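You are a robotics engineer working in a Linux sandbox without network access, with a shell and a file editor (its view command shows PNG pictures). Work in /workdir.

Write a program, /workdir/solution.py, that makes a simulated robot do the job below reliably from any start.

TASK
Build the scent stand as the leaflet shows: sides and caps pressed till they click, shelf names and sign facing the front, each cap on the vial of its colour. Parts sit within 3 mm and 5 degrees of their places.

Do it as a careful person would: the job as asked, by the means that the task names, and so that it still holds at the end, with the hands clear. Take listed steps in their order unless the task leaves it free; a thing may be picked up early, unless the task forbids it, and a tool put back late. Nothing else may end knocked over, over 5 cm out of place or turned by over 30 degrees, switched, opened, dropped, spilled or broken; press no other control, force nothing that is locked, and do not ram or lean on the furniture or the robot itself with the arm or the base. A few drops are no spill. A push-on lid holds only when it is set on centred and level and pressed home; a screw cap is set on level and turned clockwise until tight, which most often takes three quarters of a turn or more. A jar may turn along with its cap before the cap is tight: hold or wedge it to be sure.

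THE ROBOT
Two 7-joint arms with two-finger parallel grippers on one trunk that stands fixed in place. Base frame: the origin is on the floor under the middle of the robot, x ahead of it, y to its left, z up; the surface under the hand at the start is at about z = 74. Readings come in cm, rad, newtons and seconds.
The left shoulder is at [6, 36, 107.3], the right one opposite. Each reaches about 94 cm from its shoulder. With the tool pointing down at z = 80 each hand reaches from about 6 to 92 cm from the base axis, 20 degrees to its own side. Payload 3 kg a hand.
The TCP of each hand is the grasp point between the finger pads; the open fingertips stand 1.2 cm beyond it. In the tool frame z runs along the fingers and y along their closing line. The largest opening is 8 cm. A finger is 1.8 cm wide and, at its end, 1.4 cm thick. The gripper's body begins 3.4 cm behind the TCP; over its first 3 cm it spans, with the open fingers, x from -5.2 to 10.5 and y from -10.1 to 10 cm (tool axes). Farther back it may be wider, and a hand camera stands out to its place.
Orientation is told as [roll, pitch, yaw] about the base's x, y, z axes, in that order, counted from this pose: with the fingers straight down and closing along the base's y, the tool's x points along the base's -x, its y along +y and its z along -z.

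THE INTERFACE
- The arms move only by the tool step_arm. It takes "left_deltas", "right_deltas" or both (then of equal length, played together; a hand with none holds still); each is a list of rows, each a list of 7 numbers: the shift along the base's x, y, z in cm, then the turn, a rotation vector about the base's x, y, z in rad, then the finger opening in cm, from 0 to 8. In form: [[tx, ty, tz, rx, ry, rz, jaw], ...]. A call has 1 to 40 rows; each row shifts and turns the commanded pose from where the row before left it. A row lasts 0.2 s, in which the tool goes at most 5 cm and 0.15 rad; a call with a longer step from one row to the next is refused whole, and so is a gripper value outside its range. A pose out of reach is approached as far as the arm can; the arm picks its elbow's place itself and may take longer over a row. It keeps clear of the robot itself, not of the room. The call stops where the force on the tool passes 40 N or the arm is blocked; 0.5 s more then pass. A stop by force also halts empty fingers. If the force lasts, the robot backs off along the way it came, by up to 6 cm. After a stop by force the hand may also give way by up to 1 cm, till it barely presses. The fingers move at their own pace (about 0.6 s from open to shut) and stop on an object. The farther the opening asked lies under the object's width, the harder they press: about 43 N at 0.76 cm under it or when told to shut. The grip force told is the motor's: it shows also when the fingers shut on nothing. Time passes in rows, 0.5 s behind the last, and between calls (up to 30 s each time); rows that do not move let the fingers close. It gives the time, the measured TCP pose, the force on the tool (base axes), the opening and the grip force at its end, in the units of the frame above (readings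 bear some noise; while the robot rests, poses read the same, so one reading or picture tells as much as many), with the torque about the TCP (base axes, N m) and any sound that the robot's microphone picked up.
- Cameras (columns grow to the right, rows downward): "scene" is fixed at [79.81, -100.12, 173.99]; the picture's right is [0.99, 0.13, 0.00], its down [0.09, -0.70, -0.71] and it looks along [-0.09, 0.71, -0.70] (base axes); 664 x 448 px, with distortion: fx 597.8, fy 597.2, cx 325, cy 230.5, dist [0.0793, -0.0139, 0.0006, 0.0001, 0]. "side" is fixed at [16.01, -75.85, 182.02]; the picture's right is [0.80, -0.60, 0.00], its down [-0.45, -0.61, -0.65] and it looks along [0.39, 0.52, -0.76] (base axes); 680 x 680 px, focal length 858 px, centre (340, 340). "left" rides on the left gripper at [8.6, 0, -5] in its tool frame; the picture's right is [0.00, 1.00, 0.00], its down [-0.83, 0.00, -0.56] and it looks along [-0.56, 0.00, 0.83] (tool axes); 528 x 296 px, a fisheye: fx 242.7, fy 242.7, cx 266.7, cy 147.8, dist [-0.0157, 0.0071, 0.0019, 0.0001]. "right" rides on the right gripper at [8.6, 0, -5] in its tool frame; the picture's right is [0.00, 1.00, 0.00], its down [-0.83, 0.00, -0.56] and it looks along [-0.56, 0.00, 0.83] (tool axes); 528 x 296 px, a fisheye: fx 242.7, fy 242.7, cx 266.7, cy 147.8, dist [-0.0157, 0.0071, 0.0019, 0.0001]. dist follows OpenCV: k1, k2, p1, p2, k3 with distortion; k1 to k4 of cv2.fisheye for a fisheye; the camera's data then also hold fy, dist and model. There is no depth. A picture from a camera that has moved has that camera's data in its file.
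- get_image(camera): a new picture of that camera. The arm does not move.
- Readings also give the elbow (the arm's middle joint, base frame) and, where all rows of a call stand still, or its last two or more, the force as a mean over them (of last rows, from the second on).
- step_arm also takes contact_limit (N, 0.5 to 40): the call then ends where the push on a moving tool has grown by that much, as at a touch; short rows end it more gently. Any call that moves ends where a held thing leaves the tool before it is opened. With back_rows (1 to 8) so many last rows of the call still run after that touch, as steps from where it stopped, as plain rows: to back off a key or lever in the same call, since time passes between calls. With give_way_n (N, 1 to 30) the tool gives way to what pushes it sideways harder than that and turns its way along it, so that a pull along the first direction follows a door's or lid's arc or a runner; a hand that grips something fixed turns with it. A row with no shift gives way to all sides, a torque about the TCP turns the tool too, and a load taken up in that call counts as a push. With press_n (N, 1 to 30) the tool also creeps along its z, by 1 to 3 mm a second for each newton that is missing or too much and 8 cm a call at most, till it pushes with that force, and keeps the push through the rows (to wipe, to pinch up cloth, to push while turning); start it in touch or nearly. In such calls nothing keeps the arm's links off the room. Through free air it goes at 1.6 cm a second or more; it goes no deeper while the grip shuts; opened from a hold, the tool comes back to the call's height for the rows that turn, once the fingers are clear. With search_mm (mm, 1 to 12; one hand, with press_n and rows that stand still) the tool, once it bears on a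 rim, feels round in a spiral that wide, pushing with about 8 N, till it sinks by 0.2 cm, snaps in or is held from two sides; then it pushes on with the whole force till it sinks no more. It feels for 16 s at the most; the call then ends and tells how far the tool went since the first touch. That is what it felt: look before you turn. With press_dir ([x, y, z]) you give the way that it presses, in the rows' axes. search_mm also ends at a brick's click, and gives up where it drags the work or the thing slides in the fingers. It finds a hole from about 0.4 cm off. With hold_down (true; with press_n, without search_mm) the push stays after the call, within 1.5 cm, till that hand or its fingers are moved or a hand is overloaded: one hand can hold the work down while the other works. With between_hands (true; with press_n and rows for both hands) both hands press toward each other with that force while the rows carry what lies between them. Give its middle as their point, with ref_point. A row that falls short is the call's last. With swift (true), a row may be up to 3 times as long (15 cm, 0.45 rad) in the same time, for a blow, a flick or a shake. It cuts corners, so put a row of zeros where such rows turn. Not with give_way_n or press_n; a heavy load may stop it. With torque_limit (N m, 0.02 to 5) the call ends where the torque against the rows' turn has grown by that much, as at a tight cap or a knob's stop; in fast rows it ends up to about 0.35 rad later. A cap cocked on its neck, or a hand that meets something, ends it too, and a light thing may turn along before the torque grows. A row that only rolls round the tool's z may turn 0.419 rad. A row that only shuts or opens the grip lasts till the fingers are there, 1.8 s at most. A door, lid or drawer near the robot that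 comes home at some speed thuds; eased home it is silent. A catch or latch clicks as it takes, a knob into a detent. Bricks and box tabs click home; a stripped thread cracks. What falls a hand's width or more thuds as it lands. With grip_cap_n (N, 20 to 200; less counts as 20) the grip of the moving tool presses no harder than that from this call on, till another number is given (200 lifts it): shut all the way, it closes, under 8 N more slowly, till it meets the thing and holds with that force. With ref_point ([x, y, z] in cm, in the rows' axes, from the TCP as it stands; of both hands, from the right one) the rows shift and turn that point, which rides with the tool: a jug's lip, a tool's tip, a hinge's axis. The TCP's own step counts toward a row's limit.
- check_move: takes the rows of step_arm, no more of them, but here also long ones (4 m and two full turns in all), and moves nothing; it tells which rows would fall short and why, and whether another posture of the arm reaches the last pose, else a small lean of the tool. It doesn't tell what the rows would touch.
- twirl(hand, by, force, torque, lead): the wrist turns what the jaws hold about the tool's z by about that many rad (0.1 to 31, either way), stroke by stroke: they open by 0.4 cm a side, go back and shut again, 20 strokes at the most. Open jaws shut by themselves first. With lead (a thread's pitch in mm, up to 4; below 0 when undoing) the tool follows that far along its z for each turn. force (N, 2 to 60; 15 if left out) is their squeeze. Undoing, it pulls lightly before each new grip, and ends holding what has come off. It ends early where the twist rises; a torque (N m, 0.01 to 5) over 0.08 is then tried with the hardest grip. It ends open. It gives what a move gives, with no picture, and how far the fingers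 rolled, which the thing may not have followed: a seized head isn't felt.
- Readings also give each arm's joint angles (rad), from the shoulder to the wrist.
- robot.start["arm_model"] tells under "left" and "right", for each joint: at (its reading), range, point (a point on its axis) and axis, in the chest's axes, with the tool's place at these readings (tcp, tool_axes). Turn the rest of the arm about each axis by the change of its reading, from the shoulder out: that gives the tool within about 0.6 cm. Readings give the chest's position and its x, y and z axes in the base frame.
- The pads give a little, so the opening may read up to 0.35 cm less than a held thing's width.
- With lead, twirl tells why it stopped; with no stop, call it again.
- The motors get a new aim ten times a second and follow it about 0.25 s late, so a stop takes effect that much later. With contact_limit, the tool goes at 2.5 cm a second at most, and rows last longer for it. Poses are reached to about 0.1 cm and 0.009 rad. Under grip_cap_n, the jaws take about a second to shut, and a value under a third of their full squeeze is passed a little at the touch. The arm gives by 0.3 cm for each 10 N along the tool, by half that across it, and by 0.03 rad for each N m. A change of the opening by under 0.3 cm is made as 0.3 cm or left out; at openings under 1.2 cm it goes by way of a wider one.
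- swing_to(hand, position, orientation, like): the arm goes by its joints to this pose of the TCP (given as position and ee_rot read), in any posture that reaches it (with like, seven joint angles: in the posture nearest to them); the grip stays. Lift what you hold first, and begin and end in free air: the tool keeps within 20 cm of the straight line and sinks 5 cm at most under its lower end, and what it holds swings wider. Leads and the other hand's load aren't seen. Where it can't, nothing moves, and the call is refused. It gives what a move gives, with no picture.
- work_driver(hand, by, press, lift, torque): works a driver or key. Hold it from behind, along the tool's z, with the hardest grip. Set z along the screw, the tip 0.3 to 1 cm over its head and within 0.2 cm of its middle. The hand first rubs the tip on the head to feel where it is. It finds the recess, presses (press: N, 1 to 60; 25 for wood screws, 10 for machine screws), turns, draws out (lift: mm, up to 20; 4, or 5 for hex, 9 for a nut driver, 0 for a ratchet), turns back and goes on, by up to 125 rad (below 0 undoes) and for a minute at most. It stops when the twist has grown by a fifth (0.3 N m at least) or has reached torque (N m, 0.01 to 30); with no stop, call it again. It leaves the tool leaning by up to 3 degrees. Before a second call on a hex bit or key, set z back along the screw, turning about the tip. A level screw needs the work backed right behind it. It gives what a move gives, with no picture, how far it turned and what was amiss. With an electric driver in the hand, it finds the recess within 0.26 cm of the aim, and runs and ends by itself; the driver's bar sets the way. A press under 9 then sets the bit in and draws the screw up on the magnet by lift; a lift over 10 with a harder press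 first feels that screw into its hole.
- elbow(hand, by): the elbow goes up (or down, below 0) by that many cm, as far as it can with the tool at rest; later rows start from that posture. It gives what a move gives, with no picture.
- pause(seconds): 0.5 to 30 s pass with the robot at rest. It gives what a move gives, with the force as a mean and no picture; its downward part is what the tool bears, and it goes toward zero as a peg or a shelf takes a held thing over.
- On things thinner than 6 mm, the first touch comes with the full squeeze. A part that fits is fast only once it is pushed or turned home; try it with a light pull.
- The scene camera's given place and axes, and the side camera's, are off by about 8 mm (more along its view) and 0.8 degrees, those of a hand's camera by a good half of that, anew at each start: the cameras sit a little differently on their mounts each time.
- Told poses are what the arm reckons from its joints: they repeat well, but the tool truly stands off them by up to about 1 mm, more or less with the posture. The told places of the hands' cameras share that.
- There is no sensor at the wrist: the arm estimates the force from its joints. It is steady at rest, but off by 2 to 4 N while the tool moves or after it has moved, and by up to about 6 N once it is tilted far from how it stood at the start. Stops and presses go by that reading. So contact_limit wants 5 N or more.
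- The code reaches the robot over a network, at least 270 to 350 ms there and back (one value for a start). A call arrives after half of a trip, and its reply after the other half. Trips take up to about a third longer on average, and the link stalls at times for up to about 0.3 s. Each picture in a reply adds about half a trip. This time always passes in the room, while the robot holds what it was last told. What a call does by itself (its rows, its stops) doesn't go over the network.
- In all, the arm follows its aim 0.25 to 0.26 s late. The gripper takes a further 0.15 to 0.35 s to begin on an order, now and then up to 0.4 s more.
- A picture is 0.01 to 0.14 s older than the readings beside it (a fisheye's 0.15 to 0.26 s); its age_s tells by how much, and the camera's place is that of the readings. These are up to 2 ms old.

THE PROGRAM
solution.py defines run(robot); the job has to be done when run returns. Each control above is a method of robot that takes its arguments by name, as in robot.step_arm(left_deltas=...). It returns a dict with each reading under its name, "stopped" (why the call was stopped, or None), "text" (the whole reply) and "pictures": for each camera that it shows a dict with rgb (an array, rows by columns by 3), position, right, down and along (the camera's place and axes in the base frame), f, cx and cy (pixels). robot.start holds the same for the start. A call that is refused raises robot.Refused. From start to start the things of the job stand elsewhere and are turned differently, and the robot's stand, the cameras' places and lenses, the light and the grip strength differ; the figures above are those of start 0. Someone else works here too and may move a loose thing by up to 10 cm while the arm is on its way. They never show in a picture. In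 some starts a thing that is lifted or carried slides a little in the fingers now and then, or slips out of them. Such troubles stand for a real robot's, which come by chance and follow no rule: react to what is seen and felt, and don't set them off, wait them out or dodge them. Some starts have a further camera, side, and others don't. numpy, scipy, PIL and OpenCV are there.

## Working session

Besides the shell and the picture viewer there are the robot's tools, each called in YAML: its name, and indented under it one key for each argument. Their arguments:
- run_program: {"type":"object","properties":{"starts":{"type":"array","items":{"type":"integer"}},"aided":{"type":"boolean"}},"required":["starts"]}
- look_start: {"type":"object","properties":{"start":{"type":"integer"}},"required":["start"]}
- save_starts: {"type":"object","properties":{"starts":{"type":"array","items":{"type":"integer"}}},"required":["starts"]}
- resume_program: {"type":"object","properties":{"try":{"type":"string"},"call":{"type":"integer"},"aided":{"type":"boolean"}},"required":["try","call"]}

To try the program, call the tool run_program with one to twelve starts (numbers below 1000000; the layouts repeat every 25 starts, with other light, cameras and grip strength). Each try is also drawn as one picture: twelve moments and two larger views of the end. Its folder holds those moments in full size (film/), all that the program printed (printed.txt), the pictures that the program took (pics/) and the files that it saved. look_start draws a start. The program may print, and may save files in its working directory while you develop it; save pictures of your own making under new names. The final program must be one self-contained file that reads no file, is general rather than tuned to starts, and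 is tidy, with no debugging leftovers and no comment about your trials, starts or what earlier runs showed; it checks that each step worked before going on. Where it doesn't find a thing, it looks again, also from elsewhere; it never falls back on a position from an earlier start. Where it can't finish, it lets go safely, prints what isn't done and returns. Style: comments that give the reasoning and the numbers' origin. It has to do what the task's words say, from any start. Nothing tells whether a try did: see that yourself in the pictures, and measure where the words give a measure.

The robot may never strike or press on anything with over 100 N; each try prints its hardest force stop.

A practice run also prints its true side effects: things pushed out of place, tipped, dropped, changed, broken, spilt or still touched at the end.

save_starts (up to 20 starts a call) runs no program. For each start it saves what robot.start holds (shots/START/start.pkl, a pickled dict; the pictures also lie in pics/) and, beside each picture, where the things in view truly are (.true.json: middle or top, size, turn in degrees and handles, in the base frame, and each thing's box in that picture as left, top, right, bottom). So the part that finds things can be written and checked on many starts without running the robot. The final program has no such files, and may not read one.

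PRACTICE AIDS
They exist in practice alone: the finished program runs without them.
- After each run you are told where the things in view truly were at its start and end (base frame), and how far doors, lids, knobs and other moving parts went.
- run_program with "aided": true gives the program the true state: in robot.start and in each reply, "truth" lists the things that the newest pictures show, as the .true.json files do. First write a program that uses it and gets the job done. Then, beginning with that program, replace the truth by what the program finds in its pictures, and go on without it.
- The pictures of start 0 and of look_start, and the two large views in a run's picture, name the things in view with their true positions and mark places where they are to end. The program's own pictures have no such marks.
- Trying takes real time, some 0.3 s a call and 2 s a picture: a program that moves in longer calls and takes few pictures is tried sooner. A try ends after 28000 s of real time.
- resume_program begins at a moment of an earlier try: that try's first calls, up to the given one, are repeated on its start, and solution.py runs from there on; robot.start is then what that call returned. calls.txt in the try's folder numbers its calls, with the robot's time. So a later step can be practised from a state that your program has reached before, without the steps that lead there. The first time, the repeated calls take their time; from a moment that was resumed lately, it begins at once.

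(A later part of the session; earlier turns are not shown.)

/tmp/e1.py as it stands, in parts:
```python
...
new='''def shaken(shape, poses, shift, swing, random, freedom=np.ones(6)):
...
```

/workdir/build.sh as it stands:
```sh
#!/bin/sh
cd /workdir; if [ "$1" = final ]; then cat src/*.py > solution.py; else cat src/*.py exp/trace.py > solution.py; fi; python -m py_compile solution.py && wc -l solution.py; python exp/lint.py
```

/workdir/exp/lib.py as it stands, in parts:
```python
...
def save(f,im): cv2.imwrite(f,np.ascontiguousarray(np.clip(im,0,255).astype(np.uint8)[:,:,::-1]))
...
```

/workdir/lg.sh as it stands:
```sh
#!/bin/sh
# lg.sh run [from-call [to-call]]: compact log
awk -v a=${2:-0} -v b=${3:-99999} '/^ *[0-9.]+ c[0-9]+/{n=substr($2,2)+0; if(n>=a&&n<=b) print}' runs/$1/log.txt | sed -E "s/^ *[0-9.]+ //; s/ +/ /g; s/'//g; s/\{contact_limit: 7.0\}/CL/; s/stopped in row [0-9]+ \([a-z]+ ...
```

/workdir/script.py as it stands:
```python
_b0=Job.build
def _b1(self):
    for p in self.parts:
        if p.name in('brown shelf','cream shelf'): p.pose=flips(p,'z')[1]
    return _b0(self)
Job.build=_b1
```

```bash
cd /workdir && W=200 ./lg.sh 036_start203 101 400 | grep -E 'take|accept|marks|!!|board\+|real'; tail -1 runs/036_start203/log.txt; rm -f script.py faults.txt
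```

```text
c101 take brown shelf left 1.00 h-175 l5 > h-90 l5 grip[-.1 0 1.6][65 -3 78]
c111 fit 111 board+ [.03 -.05 -.06] [0 .1 0] s.98/.95 n178
c118 fit 118 board+ [0 .01 .04] [0 0 0] s.82/.77 n348
c118 accept brown shelf
c125 marks {brown shelf: [.0, .0, .0, .0, -1.7, .0, -1.7, .0, -1.7, .0, -1.7, .0, -3.0, .0, -2.6, 0]}
c125 take brown shelf right 1.00 h-90 l-20 > h90 l-20 grip[-.2 0 1.4][65 -3 78]
c134 fit 134 board+ [-.14 .15 .02] [-.1 0 .2] s.92/.89 n216
c141 fit 141 board+ [.07 -.07 -.12] [-.1 -.2 0] s.80/.70 n392
c141 accept brown shelf
c143 marks {brown shelf: [.0, .0, .0, .0, 1.7, .0, -1.7, 0]}
c143 take pink shelf left 1.00 h180 l4 > h0 l4 grip[0 -.1 2.2][70 -3 81]
c153 fit 153 board+ [-.01 -.04 .13] [.1 0 .2] s.74/.69 n417
c160 fit 160 board+ [-.01 0 .03] [0 0 -.2] s.73/.67 n694
c160 accept pink shelf
c163 marks {pink shelf: [.0, .0, .0, .0, 1.7, .0, -1.7, 0]}
c163 take cream shelf left .80 h-90 l16 > h0 l16 grip[0 -.2 2.4][75 -3 84]
c174 fit 174 board+ [.04 -.02 -.06] [.1 0 .1] s.90/.88 n422
c181 fit 181 board+ [.01 .01 -.03] [.1 -.1 .3] s.72/.69 n634
c181 accept cream shelf
c188 marks {cream shelf: [.0, .0, .0, .0, -1.7, .0, -1.7, .0, -1.7, .0, -1.7, .0, -2.7, .0, -3.4, 0]}
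c188 take cream shelf right .51 h-90 l-20 > h90 l-20 grip[3.2 0 1.4][75 -3 84]
c197 fit 197 board+ [0 .05 .04] [0 0 -.6] s.92/.82 n107
c204 fit 204 board+ [-.04 .01 -.08] [-.1 0 .3] s.82/.80 n483
c204 accept cream shelf
c206 marks {cream shelf: [.0, .0, .0, .0, 1.7, .0, -1.7, 0]}
c206 take sign right .87 h90 l15 > h90 l15 grip[3.0 0 3.6][79 -3 89]
c216 fit 216 board+ [.01 -.04 -.02] [0 0 -.3] s.80/.73 n214
c223 fit 223 board+ [.01 -.01 .03] [.1 .1 -.1] s.95/.93 n470
c223 accept sign
c225 marks {sign: [.0, .0, .0, .0, 1.7, .0, -1.7, 0]}
c228 real 251 s mounted 6 []
 565.7 c228 real 251 s mounted 6 []
```

```bash
cd /workdir && ls faults.txt script.py 2>&1; ./build.sh && rm -rf exp/src_037 && cp -r src exp/src_037 && df -h /workdir | tail -1 && free -m
```

```text
ls: cannot access 'faults.txt': No such file or directory
ls: cannot access 'script.py': No such file or directory
2541 solution.py
UNDEFINED {'permutation', 'choice', 'default_rng', 'gumbel', 'uniform'}
/dev/vda        252G   16G   66G  20% /
               total        used        free      shared  buff/cache   available
Mem:            3984         425        3303          13         504        3559
Swap:              0           0           0
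```

run_program:
  starts: [212,213,214,215,216,217,218,219,220,221]

```text
start 212: the program ran to its end; ended at 993 s after 418 calls; force stops 0; side effects: none; picture: runs/037_start212/film.png
truly, at the start (base frame, cm): stand board middle [53.4, -7.6, 74.9], turned 12.0 degrees; brown shelf middle [66.1, 15.5, 74.9], turned -4.0 degrees; orange vial middle [83.1, -33.4, 76.9], turned 1.0 degrees; blue vial middle [69.8, -29.2, 76.9], turned 9.0 degrees; pink shelf middle [76.7, -9.0, 74.9], turned -96.0 degrees; red vial middle [69.5, -42.0, 76.9], turned -22.0 degrees; purple vial middle [77.2, -43.1, 76.9], turned -17.0 degrees; cream shelf middle [70.7, 8.1, 74.9], turned 0.0 degrees; yellow vial middle [77.4, -36.2, 76.9], turned 9.0 degrees; green vial middle [76.5, -30.0, 76.9], turned -12.0 degrees; name board middle [67.0, -23.0, 76.1], turned -180.0 degrees; stepped side middle [75.3, 31.1, 82.5], turned -121.0 degrees; stepped side middle [72.2, 26.0, 82.5], turned -121.0 degrees; orange cap middle [49.1, -26.0, 74.9], turned -91.0 degrees; blue cap middle [62.8, -42.6, 74.9], turned -106.0 degrees; red cap middle [63.7, -28.4, 74.9], turned -84.0 degrees
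truly, at the end (base frame, cm): stand board middle [53.5, -7.6, 74.9], turned 12.0 degrees; brown shelf middle [54.8, -13.6, 78.5], turned 12.0 degrees; orange vial middle [50.9, -14.4, 81.3], turned 90.0 degrees; blue vial middle [58.8, -12.8, 81.3], turned 153.0 degrees; pink shelf middle [53.7, -8.5, 81.5], turned 12.0 degrees; red vial middle [49.9, -9.3, 84.3], turned -31.0 degrees; purple vial middle [57.7, -7.7, 84.3], turned -50.0 degrees; cream shelf middle [52.6, -3.3, 84.5], turned 12.0 degrees; yellow vial middle [48.8, -4.2, 87.3], turned 11.0 degrees; green vial middle [56.6, -2.5, 87.3], turned 26.0 degrees; name board middle [51.9, 0.1, 91.4], turned 12.0 degrees; stepped side middle [61.8, -5.8, 82.7], turned 12.0 degrees; stepped side middle [45.1, -9.3, 82.7], turned 12.0 degrees; orange cap middle [50.9, -14.4, 83.8], turned -105.0 degrees; blue cap middle [58.8, -12.8, 83.8], turned 53.0 degrees; red cap middle [49.9, -9.3, 86.8], turned -137.0 degrees

start 213: the program ran to its end; ended at 1036 s after 438 calls; force stops 0; side effects: none; picture: runs/037_start213/film.png
truly, at the start (base frame, cm): stand board middle [68.7, 1.0, 74.9], turned -89.0 degrees; brown shelf middle [62.6, 26.9, 74.9], turned -4.0 degrees; orange vial middle [85.6, -23.4, 76.9], turned -5.0 degrees; blue vial middle [79.6, -24.0, 76.9], turned 107.0 degrees; pink shelf middle [86.0, 1.2, 74.9], turned -100.0 degrees; red vial middle [75.8, -33.9, 76.9], turned -6.0 degrees; purple vial middle [67.9, -38.2, 76.9], turned 86.0 degrees; cream shelf middle [75.0, 17.3, 74.9], turned 3.0 degrees; yellow vial middle [73.2, -26.9, 76.9], turned -4.0 degrees; green vial middle [73.9, -22.0, 76.9], turned -12.0 degrees; name board middle [73.4, -13.6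, 76.1], turned 180.0 degrees; stepped side middle [59.1, 41.2, 82.5], turned -84.0 degrees; stepped side middle [59.7, 35.2, 82.5], turned -84.0 degrees; orange cap middle [52.0, -10.7, 74.9], turned -174.0 degrees; blue cap middle [62.0, -24.9, 74.9], turned -116.0 degrees; red cap middle [67.6, -20.4, 74.9], turned -76.0 degrees
truly, at the end (base frame, cm): stand board middle [68.6, 1.0, 74.9], turned -89.0 degrees; brown shelf middle [62.6, 0.8, 78.5], turned -89.0 degrees; orange vial middle [62.6, 4.8, 81.3], turned -71.0 degrees; blue vial middle [62.8, -3.1, 81.3], turned -64.0 degrees; pink shelf middle [67.8, 1.0, 81.5], turned -89.0 degrees; red vial middle [67.8, 5.0, 84.3], turned 55.0 degrees; purple vial middle [68.0, -3.0, 84.3], turned 145.0 degrees; cream shelf middle [73.0, 1.0, 84.5], turned -89.0 degrees; yellow vial middle [73.0, 5.0, 87.3], turned -120.0 degrees; green vial middle [73.1, -3.0, 87.3], turned -127.0 degrees; name board middle [76.5, 1.1, 91.4], turned -89.0 degrees; stepped side middle [68.8, -7.5, 82.7], turned -89.0 degrees; stepped side middle [68.4, 9.5, 82.7], turned -89.0 degrees; orange cap middle [62.6, 4.8, 83.8], turned -49.0 degrees; blue cap middle [62.8, -3.1, 83.8], turned -104.0 degrees; red cap middle [67.8, 5.0, 86.8], turned 149.0 degrees

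start 214: the program ran to its end; ended at 1391 s after 548 calls; force stops 0; side effects: none; picture: runs/037_start214/film.png
truly, at the start (base frame, cm): stand board middle [62.7, -3.0, 74.9], turned -92.0 degrees; brown shelf middle [63.9, 21.2, 74.9], turned -4.0 degrees; orange vial middle [81.5, -27.9, 76.9], turned 27.0 degrees; blue vial middle [67.3, -24.5, 76.9], turned 7.0 degrees; pink shelf middle [78.9, -2.1, 74.9], turned -92.0 degrees; red vial middle [79.3, -36.7, 76.9], turned -24.0 degrees; purple vial middle [71.2, -41.1, 76.9], turned -60.0 degrees; cream shelf middle [67.0, 13.3, 74.9], turned 0.0 degrees; yellow vial middle [68.6, -31.3, 76.9], turned -2.0 degrees; green vial middle [74.3, -28.4, 76.9], turned 6.0 degrees; name board middle [70.4, -19.5, 76.1], turned -179.0 degrees; stepped side middle [57.9, 37.2, 82.5], turned -60.0 degrees; stepped side middle [60.8, 31.9, 82.5], turned -60.0 degrees; orange cap middle [49.0, -25.7, 74.9], turned -107.0 degrees; blue cap middle [51.3, -35.1, 74.9], turned -120.0 degrees; red cap middle [61.7, -24.1, 74.9], turned -90.0 degrees
truly, at the end (base frame, cm): stand board middle [62.7, -3.0, 74.9], turned -92.0 degrees; brown shelf middle [56.6, -2.8, 78.5], turned -92.0 degrees; orange vial middle [56.8, 1.1, 81.3], turned 116.0 degrees; blue vial middle [56.4, -6.8, 81.3], turned 39.0 degrees; pink shelf middle [61.8, -3.0, 81.5], turned -92.0 degrees; red vial middle [62.0, 1.0, 84.3], turned 52.0 degrees; purple vial middle [61.8, -7.1, 84.3], turned 2.0 degrees; cream shelf middle [67.1, -3.1, 84.5], turned -92.0 degrees; yellow vial middle [67.3, 0.9, 87.3], turned -123.0 degrees; green vial middle [67.0, -7.1, 87.3], turned 158.0 degrees; name board middle [70.6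, -3.3, 91.4], turned -92.0 degrees; stepped side middle [62.4, -11.5, 82.7], turned -92.0 degrees; stepped side middle [63.0, 5.5, 82.7], turned -92.0 degrees; orange cap middle [56.8, 1.1, 83.8], turned 118.0 degrees; blue cap middle [56.4, -6.8, 83.8], turned 20.0 degrees; red cap middle [62.0, 1.0, 86.8], turned 127.0 degrees

start 215: the program ran to its end; ended at 1000 s after 422 calls; force stops 0; side effects: none; picture: runs/037_start215/film.png
truly, at the start (base frame, cm): stand board middle [68.3, -2.8, 74.9], turned -88.0 degrees; brown shelf middle [60.3, 21.7, 74.9], turned -5.0 degrees; orange vial middle [79.2, -30.1, 76.9], turned -31.0 degrees; blue vial middle [68.3, -25.5, 76.9], turned -6.0 degrees; pink shelf middle [83.0, -7.3, 74.9], turned 91.0 degrees; red vial middle [67.0, -38.7, 76.9], turned -3.0 degrees; purple vial middle [82.1, -37.3, 76.9], turned 35.0 degrees; cream shelf middle [68.2, 13.3, 74.9], turned 4.0 degrees; yellow vial middle [68.6, -33.5, 76.9], turned 0.0 degrees; green vial middle [82.2, -23.5, 76.9], turned -125.0 degrees; name board middle [67.4, -17.4, 76.1], turned 177.0 degrees; stepped side middle [56.1, 36.8, 82.5], turned -99.0 degrees; stepped side middle [55.1, 30.9, 82.5], turned -99.0 degrees; orange cap middle [47.6, -22.2, 74.9], turned -76.0 degrees; blue cap middle [72.6, -38.8, 74.9], turned -88.0 degrees; red cap middle [73.2, -22.3, 74.9], turned 107.0 degrees
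truly, at the end (base frame, cm): stand board middle [68.3, -2.8, 74.9], turned -88.0 degrees; brown shelf middle [62.3, -3.1, 78.5], turned -88.0 degrees; orange vial middle [62.2, 0.8, 81.3], turned -15.0 degrees; blue vial middle [62.5, -7.1, 81.3], turned -79.0 degrees; pink shelf middle [67.5, -2.8, 81.5], turned -88.0 degrees; red vial middle [67.3, 1.1, 84.3], turned 67.0 degrees; purple vial middle [67.7, -6.9, 84.3], turned 37.0 degrees; cream shelf middle [72.6, -2.6, 84.5], turned -88.0 degrees; yellow vial middle [72.6, 1.4, 87.3], turned 173.0 degrees; green vial middle [72.9, -6.6, 87.3], turned -94.0 degrees; name board middle [76.1, -2.5, 91.4], turned -88.0 degrees; stepped side middle [68.6, -11.3, 82.7], turned -88.0 degrees; stepped side middle [68.0, 5.7, 82.7], turned -88.0 degrees; orange cap middle [62.2, 0.8, 83.8], turned 126.0 degrees; blue cap middle [62.5, -7.1, 83.8], turned -120.0 degrees; red cap middle [67.3, 1.1, 86.8], turned 26.0 degrees

start 216: the program ran to its end; ended at 974 s after 408 calls; force stops 0; side effects: none; picture: runs/037_start216/film.png
truly, at the start (base frame, cm): stand board middle [61.3, 1.5, 74.9], turned -85.0 degrees; brown shelf middle [58.2, 27.6, 74.9], turned -2.0 degrees; orange vial middle [77.1, -20.1, 76.9], turned 23.0 degrees; blue vial middle [63.3, -18.8, 76.9], turned -13.0 degrees; pink shelf middle [76.3, 2.0, 74.9], turned -90.0 degrees; red vial middle [74.0, -26.0, 76.9], turned -6.0 degrees; purple vial middle [70.1, -31.1, 76.9], turned 16.0 degrees; cream shelf middle [65.4, 19.4, 74.9], turned 7.0 degrees; yellow vial middle [68.0, -25.9, 76.9], turned -5.0 degrees; green vial middle [70.9, -18.0, 76.9], turned -47.0 degrees; name board middle [62.0, -13.0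, 76.1], turned -180.0 degrees; stepped side middle [74.2, 42.7, 82.5], turned -125.0 degrees; stepped side middle [70.7, 37.8, 82.5], turned -125.0 degrees; orange cap middle [44.4, -12.7, 74.9], turned -65.0 degrees; blue cap middle [48.3, -21.6, 74.9], turned -78.0 degrees; red cap middle [57.5, -19.3, 74.9], turned -94.0 degrees
truly, at the end (base frame, cm): stand board middle [61.3, 1.5, 74.9], turned -85.0 degrees; brown shelf middle [55.3, 0.9, 78.5], turned -85.0 degrees; orange vial middle [55.1, 4.9, 81.3], turned 21.0 degrees; blue vial middle [55.8, -3.1, 81.3], turned -63.0 degrees; pink shelf middle [60.5, 1.5, 81.5], turned -85.0 degrees; red vial middle [60.2, 5.5, 84.3], turned 2.0 degrees; purple vial middle [60.8, -2.5, 84.3], turned -90.0 degrees; cream shelf middle [65.7, 1.8, 84.5], turned -85.0 degrees; yellow vial middle [65.4, 5.8, 87.3], turned -155.0 degrees; green vial middle [66.1, -2.2, 87.3], turned 156.0 degrees; name board middle [69.1, 2.2, 91.4], turned -85.0 degrees; stepped side middle [62.1, -7.0, 82.7], turned -85.0 degrees; stepped side middle [60.6, 9.9, 82.7], turned -85.0 degrees; orange cap middle [55.1, 4.9, 83.8], turned -43.0 degrees; blue cap middle [55.8, -3.1, 83.8], turned 139.0 degrees; red cap middle [60.2, 5.5, 86.8], turned -137.0 degrees

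start 217: the program ran to its end; ended at 971 s after 417 calls; force stops 0; side effects: none; picture: runs/037_start217/film.png
truly, at the start (base frame, cm): stand board middle [66.8, 2.4, 74.9], turned -90.0 degrees; brown shelf middle [69.1, 26.0, 74.9], turned 3.0 degrees; orange vial middle [82.1, -21.0, 76.9], turned 18.0 degrees; blue vial middle [69.8, -20.0, 76.9], turned -26.0 degrees; pink shelf middle [81.3, 2.0, 74.9], turned -90.0 degrees; red vial middle [68.0, -30.5, 76.9], turned 19.0 degrees; purple vial middle [75.9, -24.6, 76.9], turned 33.0 degrees; cream shelf middle [65.7, 17.8, 74.9], turned -2.0 degrees; yellow vial middle [69.6, -25.3, 76.9], turned -9.0 degrees; green vial middle [76.2, -18.7, 76.9], turned -13.0 degrees; name board middle [67.0, -13.0, 76.1], turned -180.0 degrees; stepped side middle [76.6, 42.2, 82.5], turned -124.0 degrees; stepped side middle [73.3, 37.2, 82.5], turned -124.0 degrees; orange cap middle [54.2, -23.9, 74.9], turned 174.0 degrees; blue cap middle [70.4, -35.9, 74.9], turned -83.0 degrees; red cap middle [51.0, -6.6, 74.9], turned -69.0 degrees
truly, at the end (base frame, cm): stand board middle [66.7, 2.4, 74.9], turned -89.0 degrees; brown shelf middle [60.7, 2.3, 78.5], turned -89.0 degrees; orange vial middle [60.7, 6.3, 81.3], turned -28.0 degrees; blue vial middle [60.7, -1.8, 81.3], turned 5.0 degrees; pink shelf middle [65.9, 2.3, 81.5], turned -89.0 degrees; red vial middle [65.9, 6.3, 84.3], turned -78.0 degrees; purple vial middle [66.0, -1.7, 84.3], turned 66.0 degrees; cream shelf middle [71.1, 2.4, 84.5], turned -89.0 degrees; yellow vial middle [71.1, 6.4, 87.3], turned -139.0 degrees; green vial middle [71.3, -1.6, 87.3], turned -74.0 degrees; name board middle [74.5, 2.5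, 91.4], turned -89.0 degrees; stepped side middle [66.9, -6.1, 82.7], turned -89.0 degrees; stepped side middle [66.6, 10.9, 82.7], turned -89.0 degrees; orange cap middle [60.7, 6.3, 83.8], turned 34.0 degrees; blue cap middle [60.7, -1.8, 83.8], turned -1.0 degrees; red cap middle [65.9, 6.3, 86.8], turned -93.0 degrees

start 218: the program ran to its end; ended at 1003 s after 411 calls; force stops 0; side effects: none; picture: runs/037_start218/film.png
truly, at the start (base frame, cm): stand board middle [61.3, -8.0, 74.9], turned -91.0 degrees; brown shelf middle [67.8, 14.9, 74.9], turned -1.0 degrees; orange vial middle [74.2, -35.5, 76.9], turned 3.0 degrees; blue vial middle [64.9, -30.5, 76.9], turned -1.0 degrees; pink shelf middle [75.8, -11.6, 74.9], turned -87.0 degrees; red vial middle [76.3, -30.0, 76.9], turned -2.0 degrees; purple vial middle [69.5, -40.6, 76.9], turned -16.0 degrees; cream shelf middle [62.0, 8.3, 74.9], turned 0.0 degrees; yellow vial middle [60.6, -39.9, 76.9], turned 4.0 degrees; green vial middle [70.3, -27.7, 76.9], turned 23.0 degrees; name board middle [54.1, -23.5, 76.1], turned 178.0 degrees; stepped side middle [63.1, 30.4, 82.5], turned -102.0 degrees; stepped side middle [61.9, 24.5, 82.5], turned -102.0 degrees; orange cap middle [46.9, -38.5, 74.9], turned -76.0 degrees; blue cap middle [45.1, -31.7, 74.9], turned 32.0 degrees; red cap middle [56.1, -28.1, 74.9], turned -99.0 degrees
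truly, at the end (base frame, cm): stand board middle [61.3, -7.9, 74.9], turned -91.0 degrees; brown shelf middle [55.2, -8.0, 78.5], turned -90.0 degrees; orange vial middle [55.2, -3.9, 81.3], turned -17.0 degrees; blue vial middle [55.2, -12.0, 81.3], turned -34.0 degrees; pink shelf middle [60.5, -8.0, 81.5], turned -91.0 degrees; red vial middle [60.6, -4.0, 84.3], turned -87.0 degrees; purple vial middle [60.5, -11.9, 84.3], turned 57.0 degrees; cream shelf middle [65.6, -8.0, 84.5], turned -91.0 degrees; yellow vial middle [65.7, -3.9, 87.3], turned -136.0 degrees; green vial middle [65.5, -11.9, 87.3], turned -48.0 degrees; name board middle [69.1, -8.0, 91.4], turned -90.0 degrees; stepped side middle [61.2, -16.4, 82.7], turned -90.0 degrees; stepped side middle [61.4, 0.6, 82.7], turned -90.0 degrees; orange cap middle [55.2, -3.9, 83.8], turned 62.0 degrees; blue cap middle [55.2, -12.0, 83.8], turned 104.0 degrees; red cap middle [60.6, -4.0, 86.8], turned -147.0 degrees

start 219: the program ran to its end; ended at 1049 s after 421 calls; force stops 0; side effects: none; picture: runs/037_start219/film.png
truly, at the start (base frame, cm): stand board middle [66.6, -3.9, 74.9], turned -89.0 degrees; brown shelf middle [67.2, 21.8, 74.9], turned -1.0 degrees; orange vial middle [87.7, -22.2, 76.9], turned -7.0 degrees; blue vial middle [68.5, -24.0, 76.9], turned 0.0 degrees; pink shelf middle [82.9, -4.8, 74.9], turned -84.0 degrees; red vial middle [81.7, -30.8, 76.9], turned -77.0 degrees; purple vial middle [76.0, -40.6, 76.9], turned -14.0 degrees; cream shelf middle [63.1, 14.6, 74.9], turned -1.0 degrees; yellow vial middle [76.0, -31.4, 76.9], turned 131.0 degrees; green vial middle [75.9, -25.7, 76.9], turned -30.0 degrees; name board middle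 [70.8, -18.7, 76.1], turned -179.0 degrees; stepped side middle [75.3, 35.0, 82.5], turned -96.0 degrees; stepped side middle [74.7, 29.1, 82.5], turned -96.0 degrees; orange cap middle [51.2, -20.5, 74.9], turned -77.0 degrees; blue cap middle [69.7, -39.4, 74.9], turned -62.0 degrees; red cap middle [63.7, -23.9, 74.9], turned -128.0 degrees
truly, at the end (base frame, cm): stand board middle [66.6, -3.8, 74.9], turned -89.0 degrees; brown shelf middle [60.5, -4.0, 78.5], turned -89.0 degrees; orange vial middle [60.5, 0.0, 81.3], turned -82.0 degrees; blue vial middle [60.6, -7.9, 81.3], turned -84.0 degrees; pink shelf middle [65.7, -3.8, 81.5], turned -89.0 degrees; red vial middle [65.7, 0.3, 84.3], turned -100.0 degrees; purple vial middle [65.9, -7.9, 84.3], turned 44.0 degrees; cream shelf middle [70.9, -3.7, 84.5], turned -89.0 degrees; yellow vial middle [70.9, 0.2, 87.3], turned 29.0 degrees; green vial middle [71.1, -7.7, 87.3], turned -133.0 degrees; name board middle [74.4, -3.6, 91.4], turned -89.0 degrees; stepped side middle [66.7, -12.3, 82.7], turned -88.0 degrees; stepped side middle [66.4, 4.7, 82.7], turned -89.0 degrees; orange cap middle [60.5, 0.0, 83.8], turned 39.0 degrees; blue cap middle [60.6, -7.9, 83.8], turned -97.0 degrees; red cap middle [65.7, 0.3, 86.8], turned 122.0 degrees

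start 220: the program ran to its end; ended at 1225 s after 490 calls; force stops 0; side effects: none; picture: runs/037_start220/film.png
truly, at the start (base frame, cm): stand board middle [57.2, 4.0, 74.9], turned -4.0 degrees; brown shelf middle [68.6, 27.5, 74.9], turned 0.0 degrees; orange vial middle [81.4, -25.5, 76.9], turned 31.0 degrees; blue vial middle [73.2, -19.9, 76.9], turned 18.0 degrees; pink shelf middle [86.0, 0.8, 74.9], turned -87.0 degrees; red vial middle [75.2, -31.0, 76.9], turned -18.0 degrees; purple vial middle [88.0, -29.9, 76.9], turned 3.0 degrees; cream shelf middle [77.7, 18.8, 74.9], turned 1.0 degrees; yellow vial middle [86.9, -19.0, 76.9], turned 8.0 degrees; green vial middle [79.1, -15.9, 76.9], turned -16.0 degrees; name board middle [69.6, -9.6, 76.1], turned -177.0 degrees; stepped side middle [66.6, 42.7, 82.5], turned -102.0 degrees; stepped side middle [65.4, 36.8, 82.5], turned -102.0 degrees; orange cap middle [53.2, -16.2, 74.9], turned -106.0 degrees; blue cap middle [68.4, -35.5, 74.9], turned -63.0 degrees; red cap middle [67.7, -18.3, 74.9], turned -92.0 degrees
truly, at the end (base frame, cm): stand board middle [57.2, 4.3, 74.9], turned -3.0 degrees; brown shelf middle [57.0, -1.8, 78.5], turned -3.0 degrees; orange vial middle [53.0, -1.6, 81.3], turned -76.0 degrees; blue vial middle [61.0, -2.0, 81.3], turned 148.0 degrees; pink shelf middle [57.2, 3.4, 81.5], turned -3.0 degrees; red vial middle [53.2, 3.7, 84.3], turned 143.0 degrees; purple vial middle [61.3, 3.2, 84.3], turned 90.0 degrees; cream shelf middle [57.5, 8.6, 84.5], turned -3.0 degrees; yellow vial middle [53.6, 8.9, 87.3], turned 84.0 degrees; green vial middle [61.5, 8.4, 87.3], turned -16.0 degrees; name board middle [57.6, 12.1, 91.4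], turned -3.0 degrees; stepped side middle [65.7, 3.8, 82.7], turned -3.0 degrees; stepped side middle [48.8, 4.8, 82.7], turned -3.0 degrees; orange cap middle [53.0, -1.6, 83.8], turned 140.0 degrees; blue cap middle [61.0, -2.0, 83.8], turned -88.0 degrees; red cap middle [53.2, 3.7, 86.8], turned -177.0 degrees

start 221: the program ran to its end; ended at 1016 s after 437 calls; force stops 0; side effects: none; picture: runs/037_start221/film.png
truly, at the start (base frame, cm): stand board middle [56.9, 6.8, 74.9], turned -8.0 degrees; brown shelf middle [75.7, 31.0, 74.9], turned -6.0 degrees; orange vial middle [81.0, -21.0, 76.9], turned -2.0 degrees; blue vial middle [80.8, -14.3, 76.9], turned 62.0 degrees; pink shelf middle [77.4, 4.3, 74.9], turned -103.0 degrees; red vial middle [69.0, -14.9, 76.9], turned -10.0 degrees; purple vial middle [69.6, -27.3, 76.9], turned -3.0 degrees; cream shelf middle [67.4, 22.4, 74.9], turned -4.0 degrees; yellow vial middle [74.4, -22.9, 76.9], turned 12.0 degrees; green vial middle [74.2, -14.2, 76.9], turned -9.0 degrees; name board middle [58.4, -6.7, 76.1], turned -179.0 degrees; stepped side middle [52.4, 46.8, 82.5], turned -62.0 degrees; stepped side middle [55.2, 41.4, 82.5], turned -62.0 degrees; orange cap middle [45.3, -13.5, 74.9], turned -89.0 degrees; blue cap middle [64.5, -28.0, 74.9], turned -106.0 degrees; red cap middle [63.9, -12.8, 74.9], turned -104.0 degrees
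truly, at the end (base frame, cm): stand board middle [56.9, 6.9, 74.9], turned -8.0 degrees; brown shelf middle [56.1, 0.8, 78.5], turned -8.0 degrees; orange vial middle [52.2, 1.4, 81.3], turned 102.0 degrees; blue vial middle [60.2, 0.3, 81.3], turned 145.0 degrees; pink shelf middle [56.8, 6.0, 81.5], turned -8.0 degrees; red vial middle [52.9, 6.5, 84.3], turned -124.0 degrees; purple vial middle [60.8, 5.5, 84.3], turned -17.0 degrees; cream shelf middle [57.5, 11.1, 84.5], turned -8.0 degrees; yellow vial middle [53.6, 11.7, 87.3], turned -10.0 degrees; green vial middle [61.5, 10.5, 87.3], turned -16.0 degrees; name board middle [58.0, 14.6, 91.4], turned -7.0 degrees; stepped side middle [65.3, 5.7, 82.7], turned -8.0 degrees; stepped side middle [48.4, 8.0, 82.7], turned -7.0 degrees; orange cap middle [52.2, 1.4, 83.8], turned 153.0 degrees; blue cap middle [60.2, 0.3, 83.8], turned -135.0 degrees; red cap middle [52.9, 6.5, 86.8], turned -164.0 degrees
```

```bash
cd /workdir; cat sumry.sh; W=260 ./sumry.sh 037; for r in runs/037_*; do echo $(basename $r) $(grep -c 'heard:' $r/log.txt) $(grep -o 'heard:[^;]*' $r/log.txt | sort | uniq -c | tr '\n' ' ' | cut -c1-200); grep -h marks $r/log.txt | tail -4 | grep -v "board" | sed -E 's/.*marks//' | tr -d "'" | tr '\n' ' ' | cut -c1-330; echo; done; ls runs/037_start212/film
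```

```text
#!/bin/sh
for d in runs/$1_start*; do echo "== ${d#runs/} snaps $(grep -c 'heard: .*snap' $d/log.txt) thuds $(grep -c 'heard: .*thud' $d/log.txt) pushes $(grep -c ' push_home ' $d/log.txt | tr -d '\n') stagings $(grep -cE 'c[0-9]+ set_down' $d/log.txt) handovers $(grep -cE 'c[0-9]+ hand_over' $d/log.txt) $(grep -oE 'real [0-9]+ s mounted [0-9]+' $d/log.txt)"; grep -E "!!|REFUSED|Error|F passed|40 N" $d/log.txt | sed -E 's/^ *[0-9.]+ /   /; s/ +/ /g' | cut -c1-${W:-130}; done
== 037_start212 snaps 8 thuds 0 pushes 0 stagings 2 handovers 0 real 1109 s mounted 18
 c312 !! take the red cap is not where it was
== 037_start213 snaps 8 thuds 0 pushes 1 stagings 2 handovers 0 real 1155 s mounted 18
 c374 !! take the fingers missed the yellow cap
== 037_start214 snaps 8 thuds 1 pushes 2 stagings 5 handovers 0 real 1434 s mounted 18
 c290 !! insert the green vial slipped out of the fingers
 c318 !! take the green vial has slid in the fingers
 c385 !! set_down the green vial did not stay where it was left
== 037_start215 snaps 8 thuds 0 pushes 1 stagings 3 handovers 0 real 1142 s mounted 18
== 037_start216 snaps 8 thuds 0 pushes 1 stagings 2 handovers 0 real 1089 s mounted 18
== 037_start217 snaps 8 thuds 0 pushes 0 stagings 3 handovers 0 real 1109 s mounted 18
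== 037_start218 snaps 8 thuds 0 pushes 1 stagings 2 handovers 0 real 1093 s mounted 18
== 037_start219 snaps 8 thuds 0 pushes 0 stagings 2 handovers 0 real 1182 s mounted 18
 c104 !! take the brown shelf is not where it was
== 037_start220 snaps 8 thuds 1 pushes 2 stagings 2 handovers 1 real 1296 s mounted 18
 c303 !! take the blue cap is not where it was
 c330 !! insert the blue cap slipped out of the fingers
== 037_start221 snaps 8 thuds 0 pushes 1 stagings 2 handovers 0 real 1134 s mounted 18
 c213 !! take the fingers missed the blue vial
037_start212 8 8 heard: snap
 {pink shelf: [0.0, 0.0, 0.0, 0.0, 1.7, 0.0, -1.7, 0.0]}  {cream shelf: [0.0, 0.0, 0.0, 0.0, 1.7, 0.0, -1.7, 0.0]}  {sign: [0.0, 0.0, 0.0, 0.0, 1.7, 0.0, -1.7, 0.0]}  {red cap: [0.0, -10.4]} 

037_start213 8 8 heard: snap
 {pink shelf: [0.0, 0.0, 0.0, 0.0, 1.7, 0.0, -1.7, 0.0]}  {cream shelf: [0.0, 0.0, 0.0, 0.0, 1.7, 0.0, -1.7, 0.0]}  {sign: [0.0, 0.0, 0.0, 0.0, 1.7, 0.0, -1.7, 0.0]}  {yellow cap: [0.0, -11.5]} 

037_start214 9 8 heard: snap 1 heard: thud
 {brown shelf: [0.0, 0.0, 0.0, 0.0, 1.7, 0.0, -1.7, 0.0]}  {pink shelf: [0.0, 0.0, 0.0, 0.0, 1.7, 0.0, -1.7, 0.0]}  {cream shelf: [0.0, 0.0, 0.0, 0.0, 1.7, 0.0, -1.7, 0.0]}  {sign: [0.0, 0.0, 0.0, 0.0, 1.7, 0.0, -1.7, 0.0]} 

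037_start215 8 8 heard: snap
 {brown shelf: [0.0, 0.0, 0.0, 0.0, 1.7, 0.0, -1.7, 0.0]}  {pink shelf: [0.0, 0.0, 0.0, 0.0, 1.7, 0.0, -1.7, 0.0]}  {cream shelf: [0.0, 0.0, 0.0, 0.0, 1.7, 0.0, -1.7, 0.0]}  {sign: [0.0, 0.0, 0.0, 0.0, 1.7, 0.0, -1.7, 0.0]} 

037_start216 8 8 heard: snap
 {brown shelf: [0.0, 0.0, 0.0, 0.0, 1.7, 0.0, -1.7, 0.0]}  {pink shelf: [0.0, 0.0, 0.0, 0.0, 1.7, 0.0, -1.7, 0.0]}  {cream shelf: [0.0, 0.0, 0.0, 0.0, 1.7, 0.0, -1.7, 0.0]}  {sign: [0.0, 0.0, 0.0, 0.0, 1.7, 0.0, -1.7, 0.0]} 

037_start217 8 8 heard: snap
 {brown shelf: [0.0, 0.0, 0.0, 0.0, 1.7, 0.0, -1.7, 0.0]}  {pink shelf: [0.0, 0.0, 0.0, 0.0, 1.7, 0.0, -1.7, 0.0]}  {cream shelf: [0.0, 0.0, 0.0, 0.0, 1.7, 0.0, -1.7, 0.0]}  {sign: [0.0, 0.0, 0.0, 0.0, 1.7, 0.0, -1.7, 0.0]} 

037_start218 8 8 heard: snap
 {brown shelf: [0.0, 0.0, 0.0, 0.0, 1.7, 0.0, -1.7, 0.0]}  {pink shelf: [0.0, 0.0, 0.0, 0.0, 1.7, 0.0, -1.7, 0.0]}  {cream shelf: [0.0, 0.0, 0.0, 0.0, 1.7, 0.0, -1.7, 0.0]}  {sign: [0.0, 0.0, 0.0, 0.0, 1.7, 0.0, -1.7, 0.0]} 

037_start219 8 8 heard: snap
 {brown shelf: [0.0, 0.0, 0.0, 0.0, 1.7, 0.0, -1.7, 0.0]}  {pink shelf: [0.0, 0.0, 0.0, 0.0, 1.7, 0.0, -1.7, 0.0]}  {cream shelf: [0.0, 0.0, 0.0, 0.0, 1.7, 0.0, -1.7, 0.0]}  {sign: [0.0, 0.0, 0.0, 0.0, 1.7, 0.0, -1.7, 0.0]} 

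037_start220 9 8 heard: snap 1 heard: thud
 {sign: [0.0, 0.0, 0.0, 0.0, 1.7, 0.0, -1.7, 0.0]}  {blue cap: [0.0, -11.8]}  {blue cap: [11.5, 0.0]}  {blue cap: [0.0, -11.4]} 

037_start221 8 8 heard: snap
 {brown shelf: [0.0, 0.0, 0.0, 0.0, 1.7, 0.0, -1.7, 0.0]}  {pink shelf: [0.0, 0.0, 0.0, 0.0, 1.7, 0.0, -1.7, 0.0]}  {cream shelf: [0.0, 0.0, 0.0, 0.0, 1.7, 0.0, -1.7, 0.0]}  {sign: [0.0, 0.0, 0.0, 0.0, 1.7, 0.0, -1.7, 0.0]} 

00_0s.png
01_29s.png
02_91s.png
03_153s.png
04_204s.png
05_256s.png
06_329s.png
07_407s.png
08_506s.png
09_664s.png
10_822s.png
11_993s.png
```

```bash
cd /workdir && cat > exp/ends.py <<'E'
import sys,glob,json,numpy as np
from PIL import Image, ImageDraw
# the last hand-camera looks at the finished stand, one per run: the one that shows most cap colour
runs=sorted(glob.glob(f'/workdir/runs/{sys.argv[1]}_start*')); tiles=[]
for r in runs:
    fs=sorted(glob.glob(r+'/pics/*.png'),key=lambda f:int(f.split('/')[-1].split('_')[0]))[-4:]
    row=[Image.open(f).convert('RGB').crop((134,8,394,288)) for f in fs]
    t=Image.new('RGB',(260*4,280))
    for k,i in enumerate(row): t.paste(i,(260*k,0))
    ImageDraw.Draw(t).text((3,3),r.split('/')[-1],fill=(255,255,0)); tiles.append(t)
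M=Image.new('RGB',(2080,280*((len(tiles)+1)//2)))
for k,t in enumerate(tiles): M.paste(t,(1040*(k%2),280*(k//2)))
M.save('/workdir/v/ends.png')
E
python exp/ends.py 037; W=170 ./lg.sh 037_start214 280 420 | grep -vE ' [lr] (relax|CL)|by: np' | cut -c1-170
```

```text
c282 fit 282 green vial [-.06 -.09 0] [0 .0 0] s.79/.66 n33
c285 r [74.30 -28.69 77.93] F [-.8 -.4 .6] open 2.86 
c287 held 287 green vial [0 0 0] [0 .0 0] s.46
c287 insert right 1.00 h-93 l-20 > h178 l-20 grip[.2 0 4.0][67 -7 84]
c288 r [73.00 -24.85 91.66] F [-1.7 -.8 -1.0] open 0 stopped in row 9 (right hand): the held thing left the tool heard: thud
c289 r [73.00 -24.89 91.67] F [-1.5 -1.2 -1.2] open 0 
c290 r [73.00 -24.89 91.66] F [-1.4 -1.3 -1.2] open 0 
c290 !! insert the green vial slipped out of the fingers
c290 recover
c293 review 
c301 seek green vial 
c301 search green vial .71 [76.7 -29.8 75.5] up[0 -1.0 0] views [295, 297, 299, 301]
c307 search green vial .73 [76.7 -29.7 75.5] up[0 -1.0 0] views [299, 301, 303, 305, 307]
c307 checks green cap .91/.11, red cap .89/.09, purple vial .60/.06, sign .86/.12
c307 clear_around green vial
c307 take green vial right 1.00 h123 l-20 > h78 l-20 grip[.2 0 2.9][41 -5 75]
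c310 fit 310 green vial [.03 .04 0] [0 0 -.4] s.83/.80 n64
c313 r [76.74 -29.69 75.74] F [-1.9 .5 .1] open 2.88 
c315 held 315 green vial [-.50 0 1.53] [0 2.4 -.1] s.82
c317 r [76.74 -29.67 77.46] F [-2.2 -.1 0] open 4.33 
c318 !! take the green vial has slid in the fingers
c318 recover
c321 review 
c329 seek green vial 
c329 search green vial .69 [76.6 -29.9 75.5] up[0 -1.0 0] views [323, 325, 327, 329]
c335 search green vial .71 [76.6 -29.8 75.5] up[0 -1.0 0] views [327, 329, 331, 333, 335]
c335 checks green cap .90/.11, red cap .91/.08
c335 clear_around green vial
c335 take green vial right 1.00 h122 l-20 > h77 l-20 grip[.2 0 2.9][41 -5 75]
c338 fit 338 green vial [-.03 .03 0] [0 0 .2] s.89/.85 n65
c341 r [76.50 -29.81 75.68] F [-2.1 .3 -1.2] open 2.86 
c343 held 343 green vial [0 0 .00] [0 0 0] s.75
c343 set_down right 1.00 h122 l-20 > h77 l-20 grip[.2 0 2.9][41 -5 75]
c345 held 345 green vial [0 0 .00] [0 0 0] s.89
c348 r [40.05 -7.56 76.16] F [-3.0 .5 -.2] open 4.26 
c350 fit 350 green vial [.05 -.01 .04] [0 0 .0] s.84/.80 n64
c350 review 
c360 seek green vial 
c360 search green vial .73 [40.0 -7.6 75.5] up[0 -1.0 0] views [353, 356, 358, 360]
c368 search green vial .74 [40.0 -7.5 75.5] up[0 -1.0 0] views [358, 360, 363, 366, 368]
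c368 checks purple cap .89/.04, orange cap .90/.01, purple vial .64/.03, blue vial .59/.05, orange vial .72/.03, brown shelf .80/.14
c368 take green vial left .80 h-102 l-50 > h-150 l40 grip[-.3 0 3.9][40 5 74]
c372 fit 372 green vial [-.05 -.14 .02] [0 0 .2] s.95/.95 n76
c375 l [39.77 -8.61 75.84] F [-.3 -1.7 -1.8] open 2.86 
c377 held 377 green vial [0 0 .00] [0 0 .0] s.78
c377 set_down left .80 h-102 l-50 > h-150 l40 grip[-.3 0 3.9][40 5 74]
c380 held 380 green vial [0 .00 0] [0 0 0] s.73
c383 l [40.26 5.19 77.99] F [-.3 2.4 .3] open 4.28 
c385 fit 385 green vial [.08 .06 .07] [0 .0 0] s.49/.27 n67
c385 !! set_down the green vial did not stay where it was left
c385 recover
c388 review 
c397 seek green vial 
c397 search green vial .64 [40.0 5.0 76.9] up[0 .0 1.0] views [390, 393, 395, 397]
c405 search green vial .75 [40.0 5.0 76.9] up[0 0 1.0] views [395, 397, 399, 402, 405]
c405 checks blue vial .46/.07, orange vial .71/.07, brown shelf .81/.19
c405 take green vial left 1.00 h-6 l-20 > h178 l-20 grip[.2 0 4.0][67 -7 84]
c409 fit 409 green vial [.04 .03 .01] [0 0 .0] s.76/.64 n34
c412 l [40.15 4.99 78.00] F [0 1.1 1.5] open 2.9 
c414 held 414 green vial [0 0 0] [0 0 0] s.61
c414 insert left 1.00 h-6 l-20 > h178 l-20 grip[.2 0 4.0][67 -7 84]
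c417 held 417 green vial [0 .00 0] [0 0 0] s.51
c417 fit 417 board+ [-.02 .01 -.01] [0 .1 -.1] s.93/.88 n420
c417 fit 417 cream shelf [.03 0 .00] [0 .0 0] s.88/.79 n98
c420 l {P8, gw2} [66.77 -7.07 88.28] F [-1.7 1.9 6.9] open 2.9 
```

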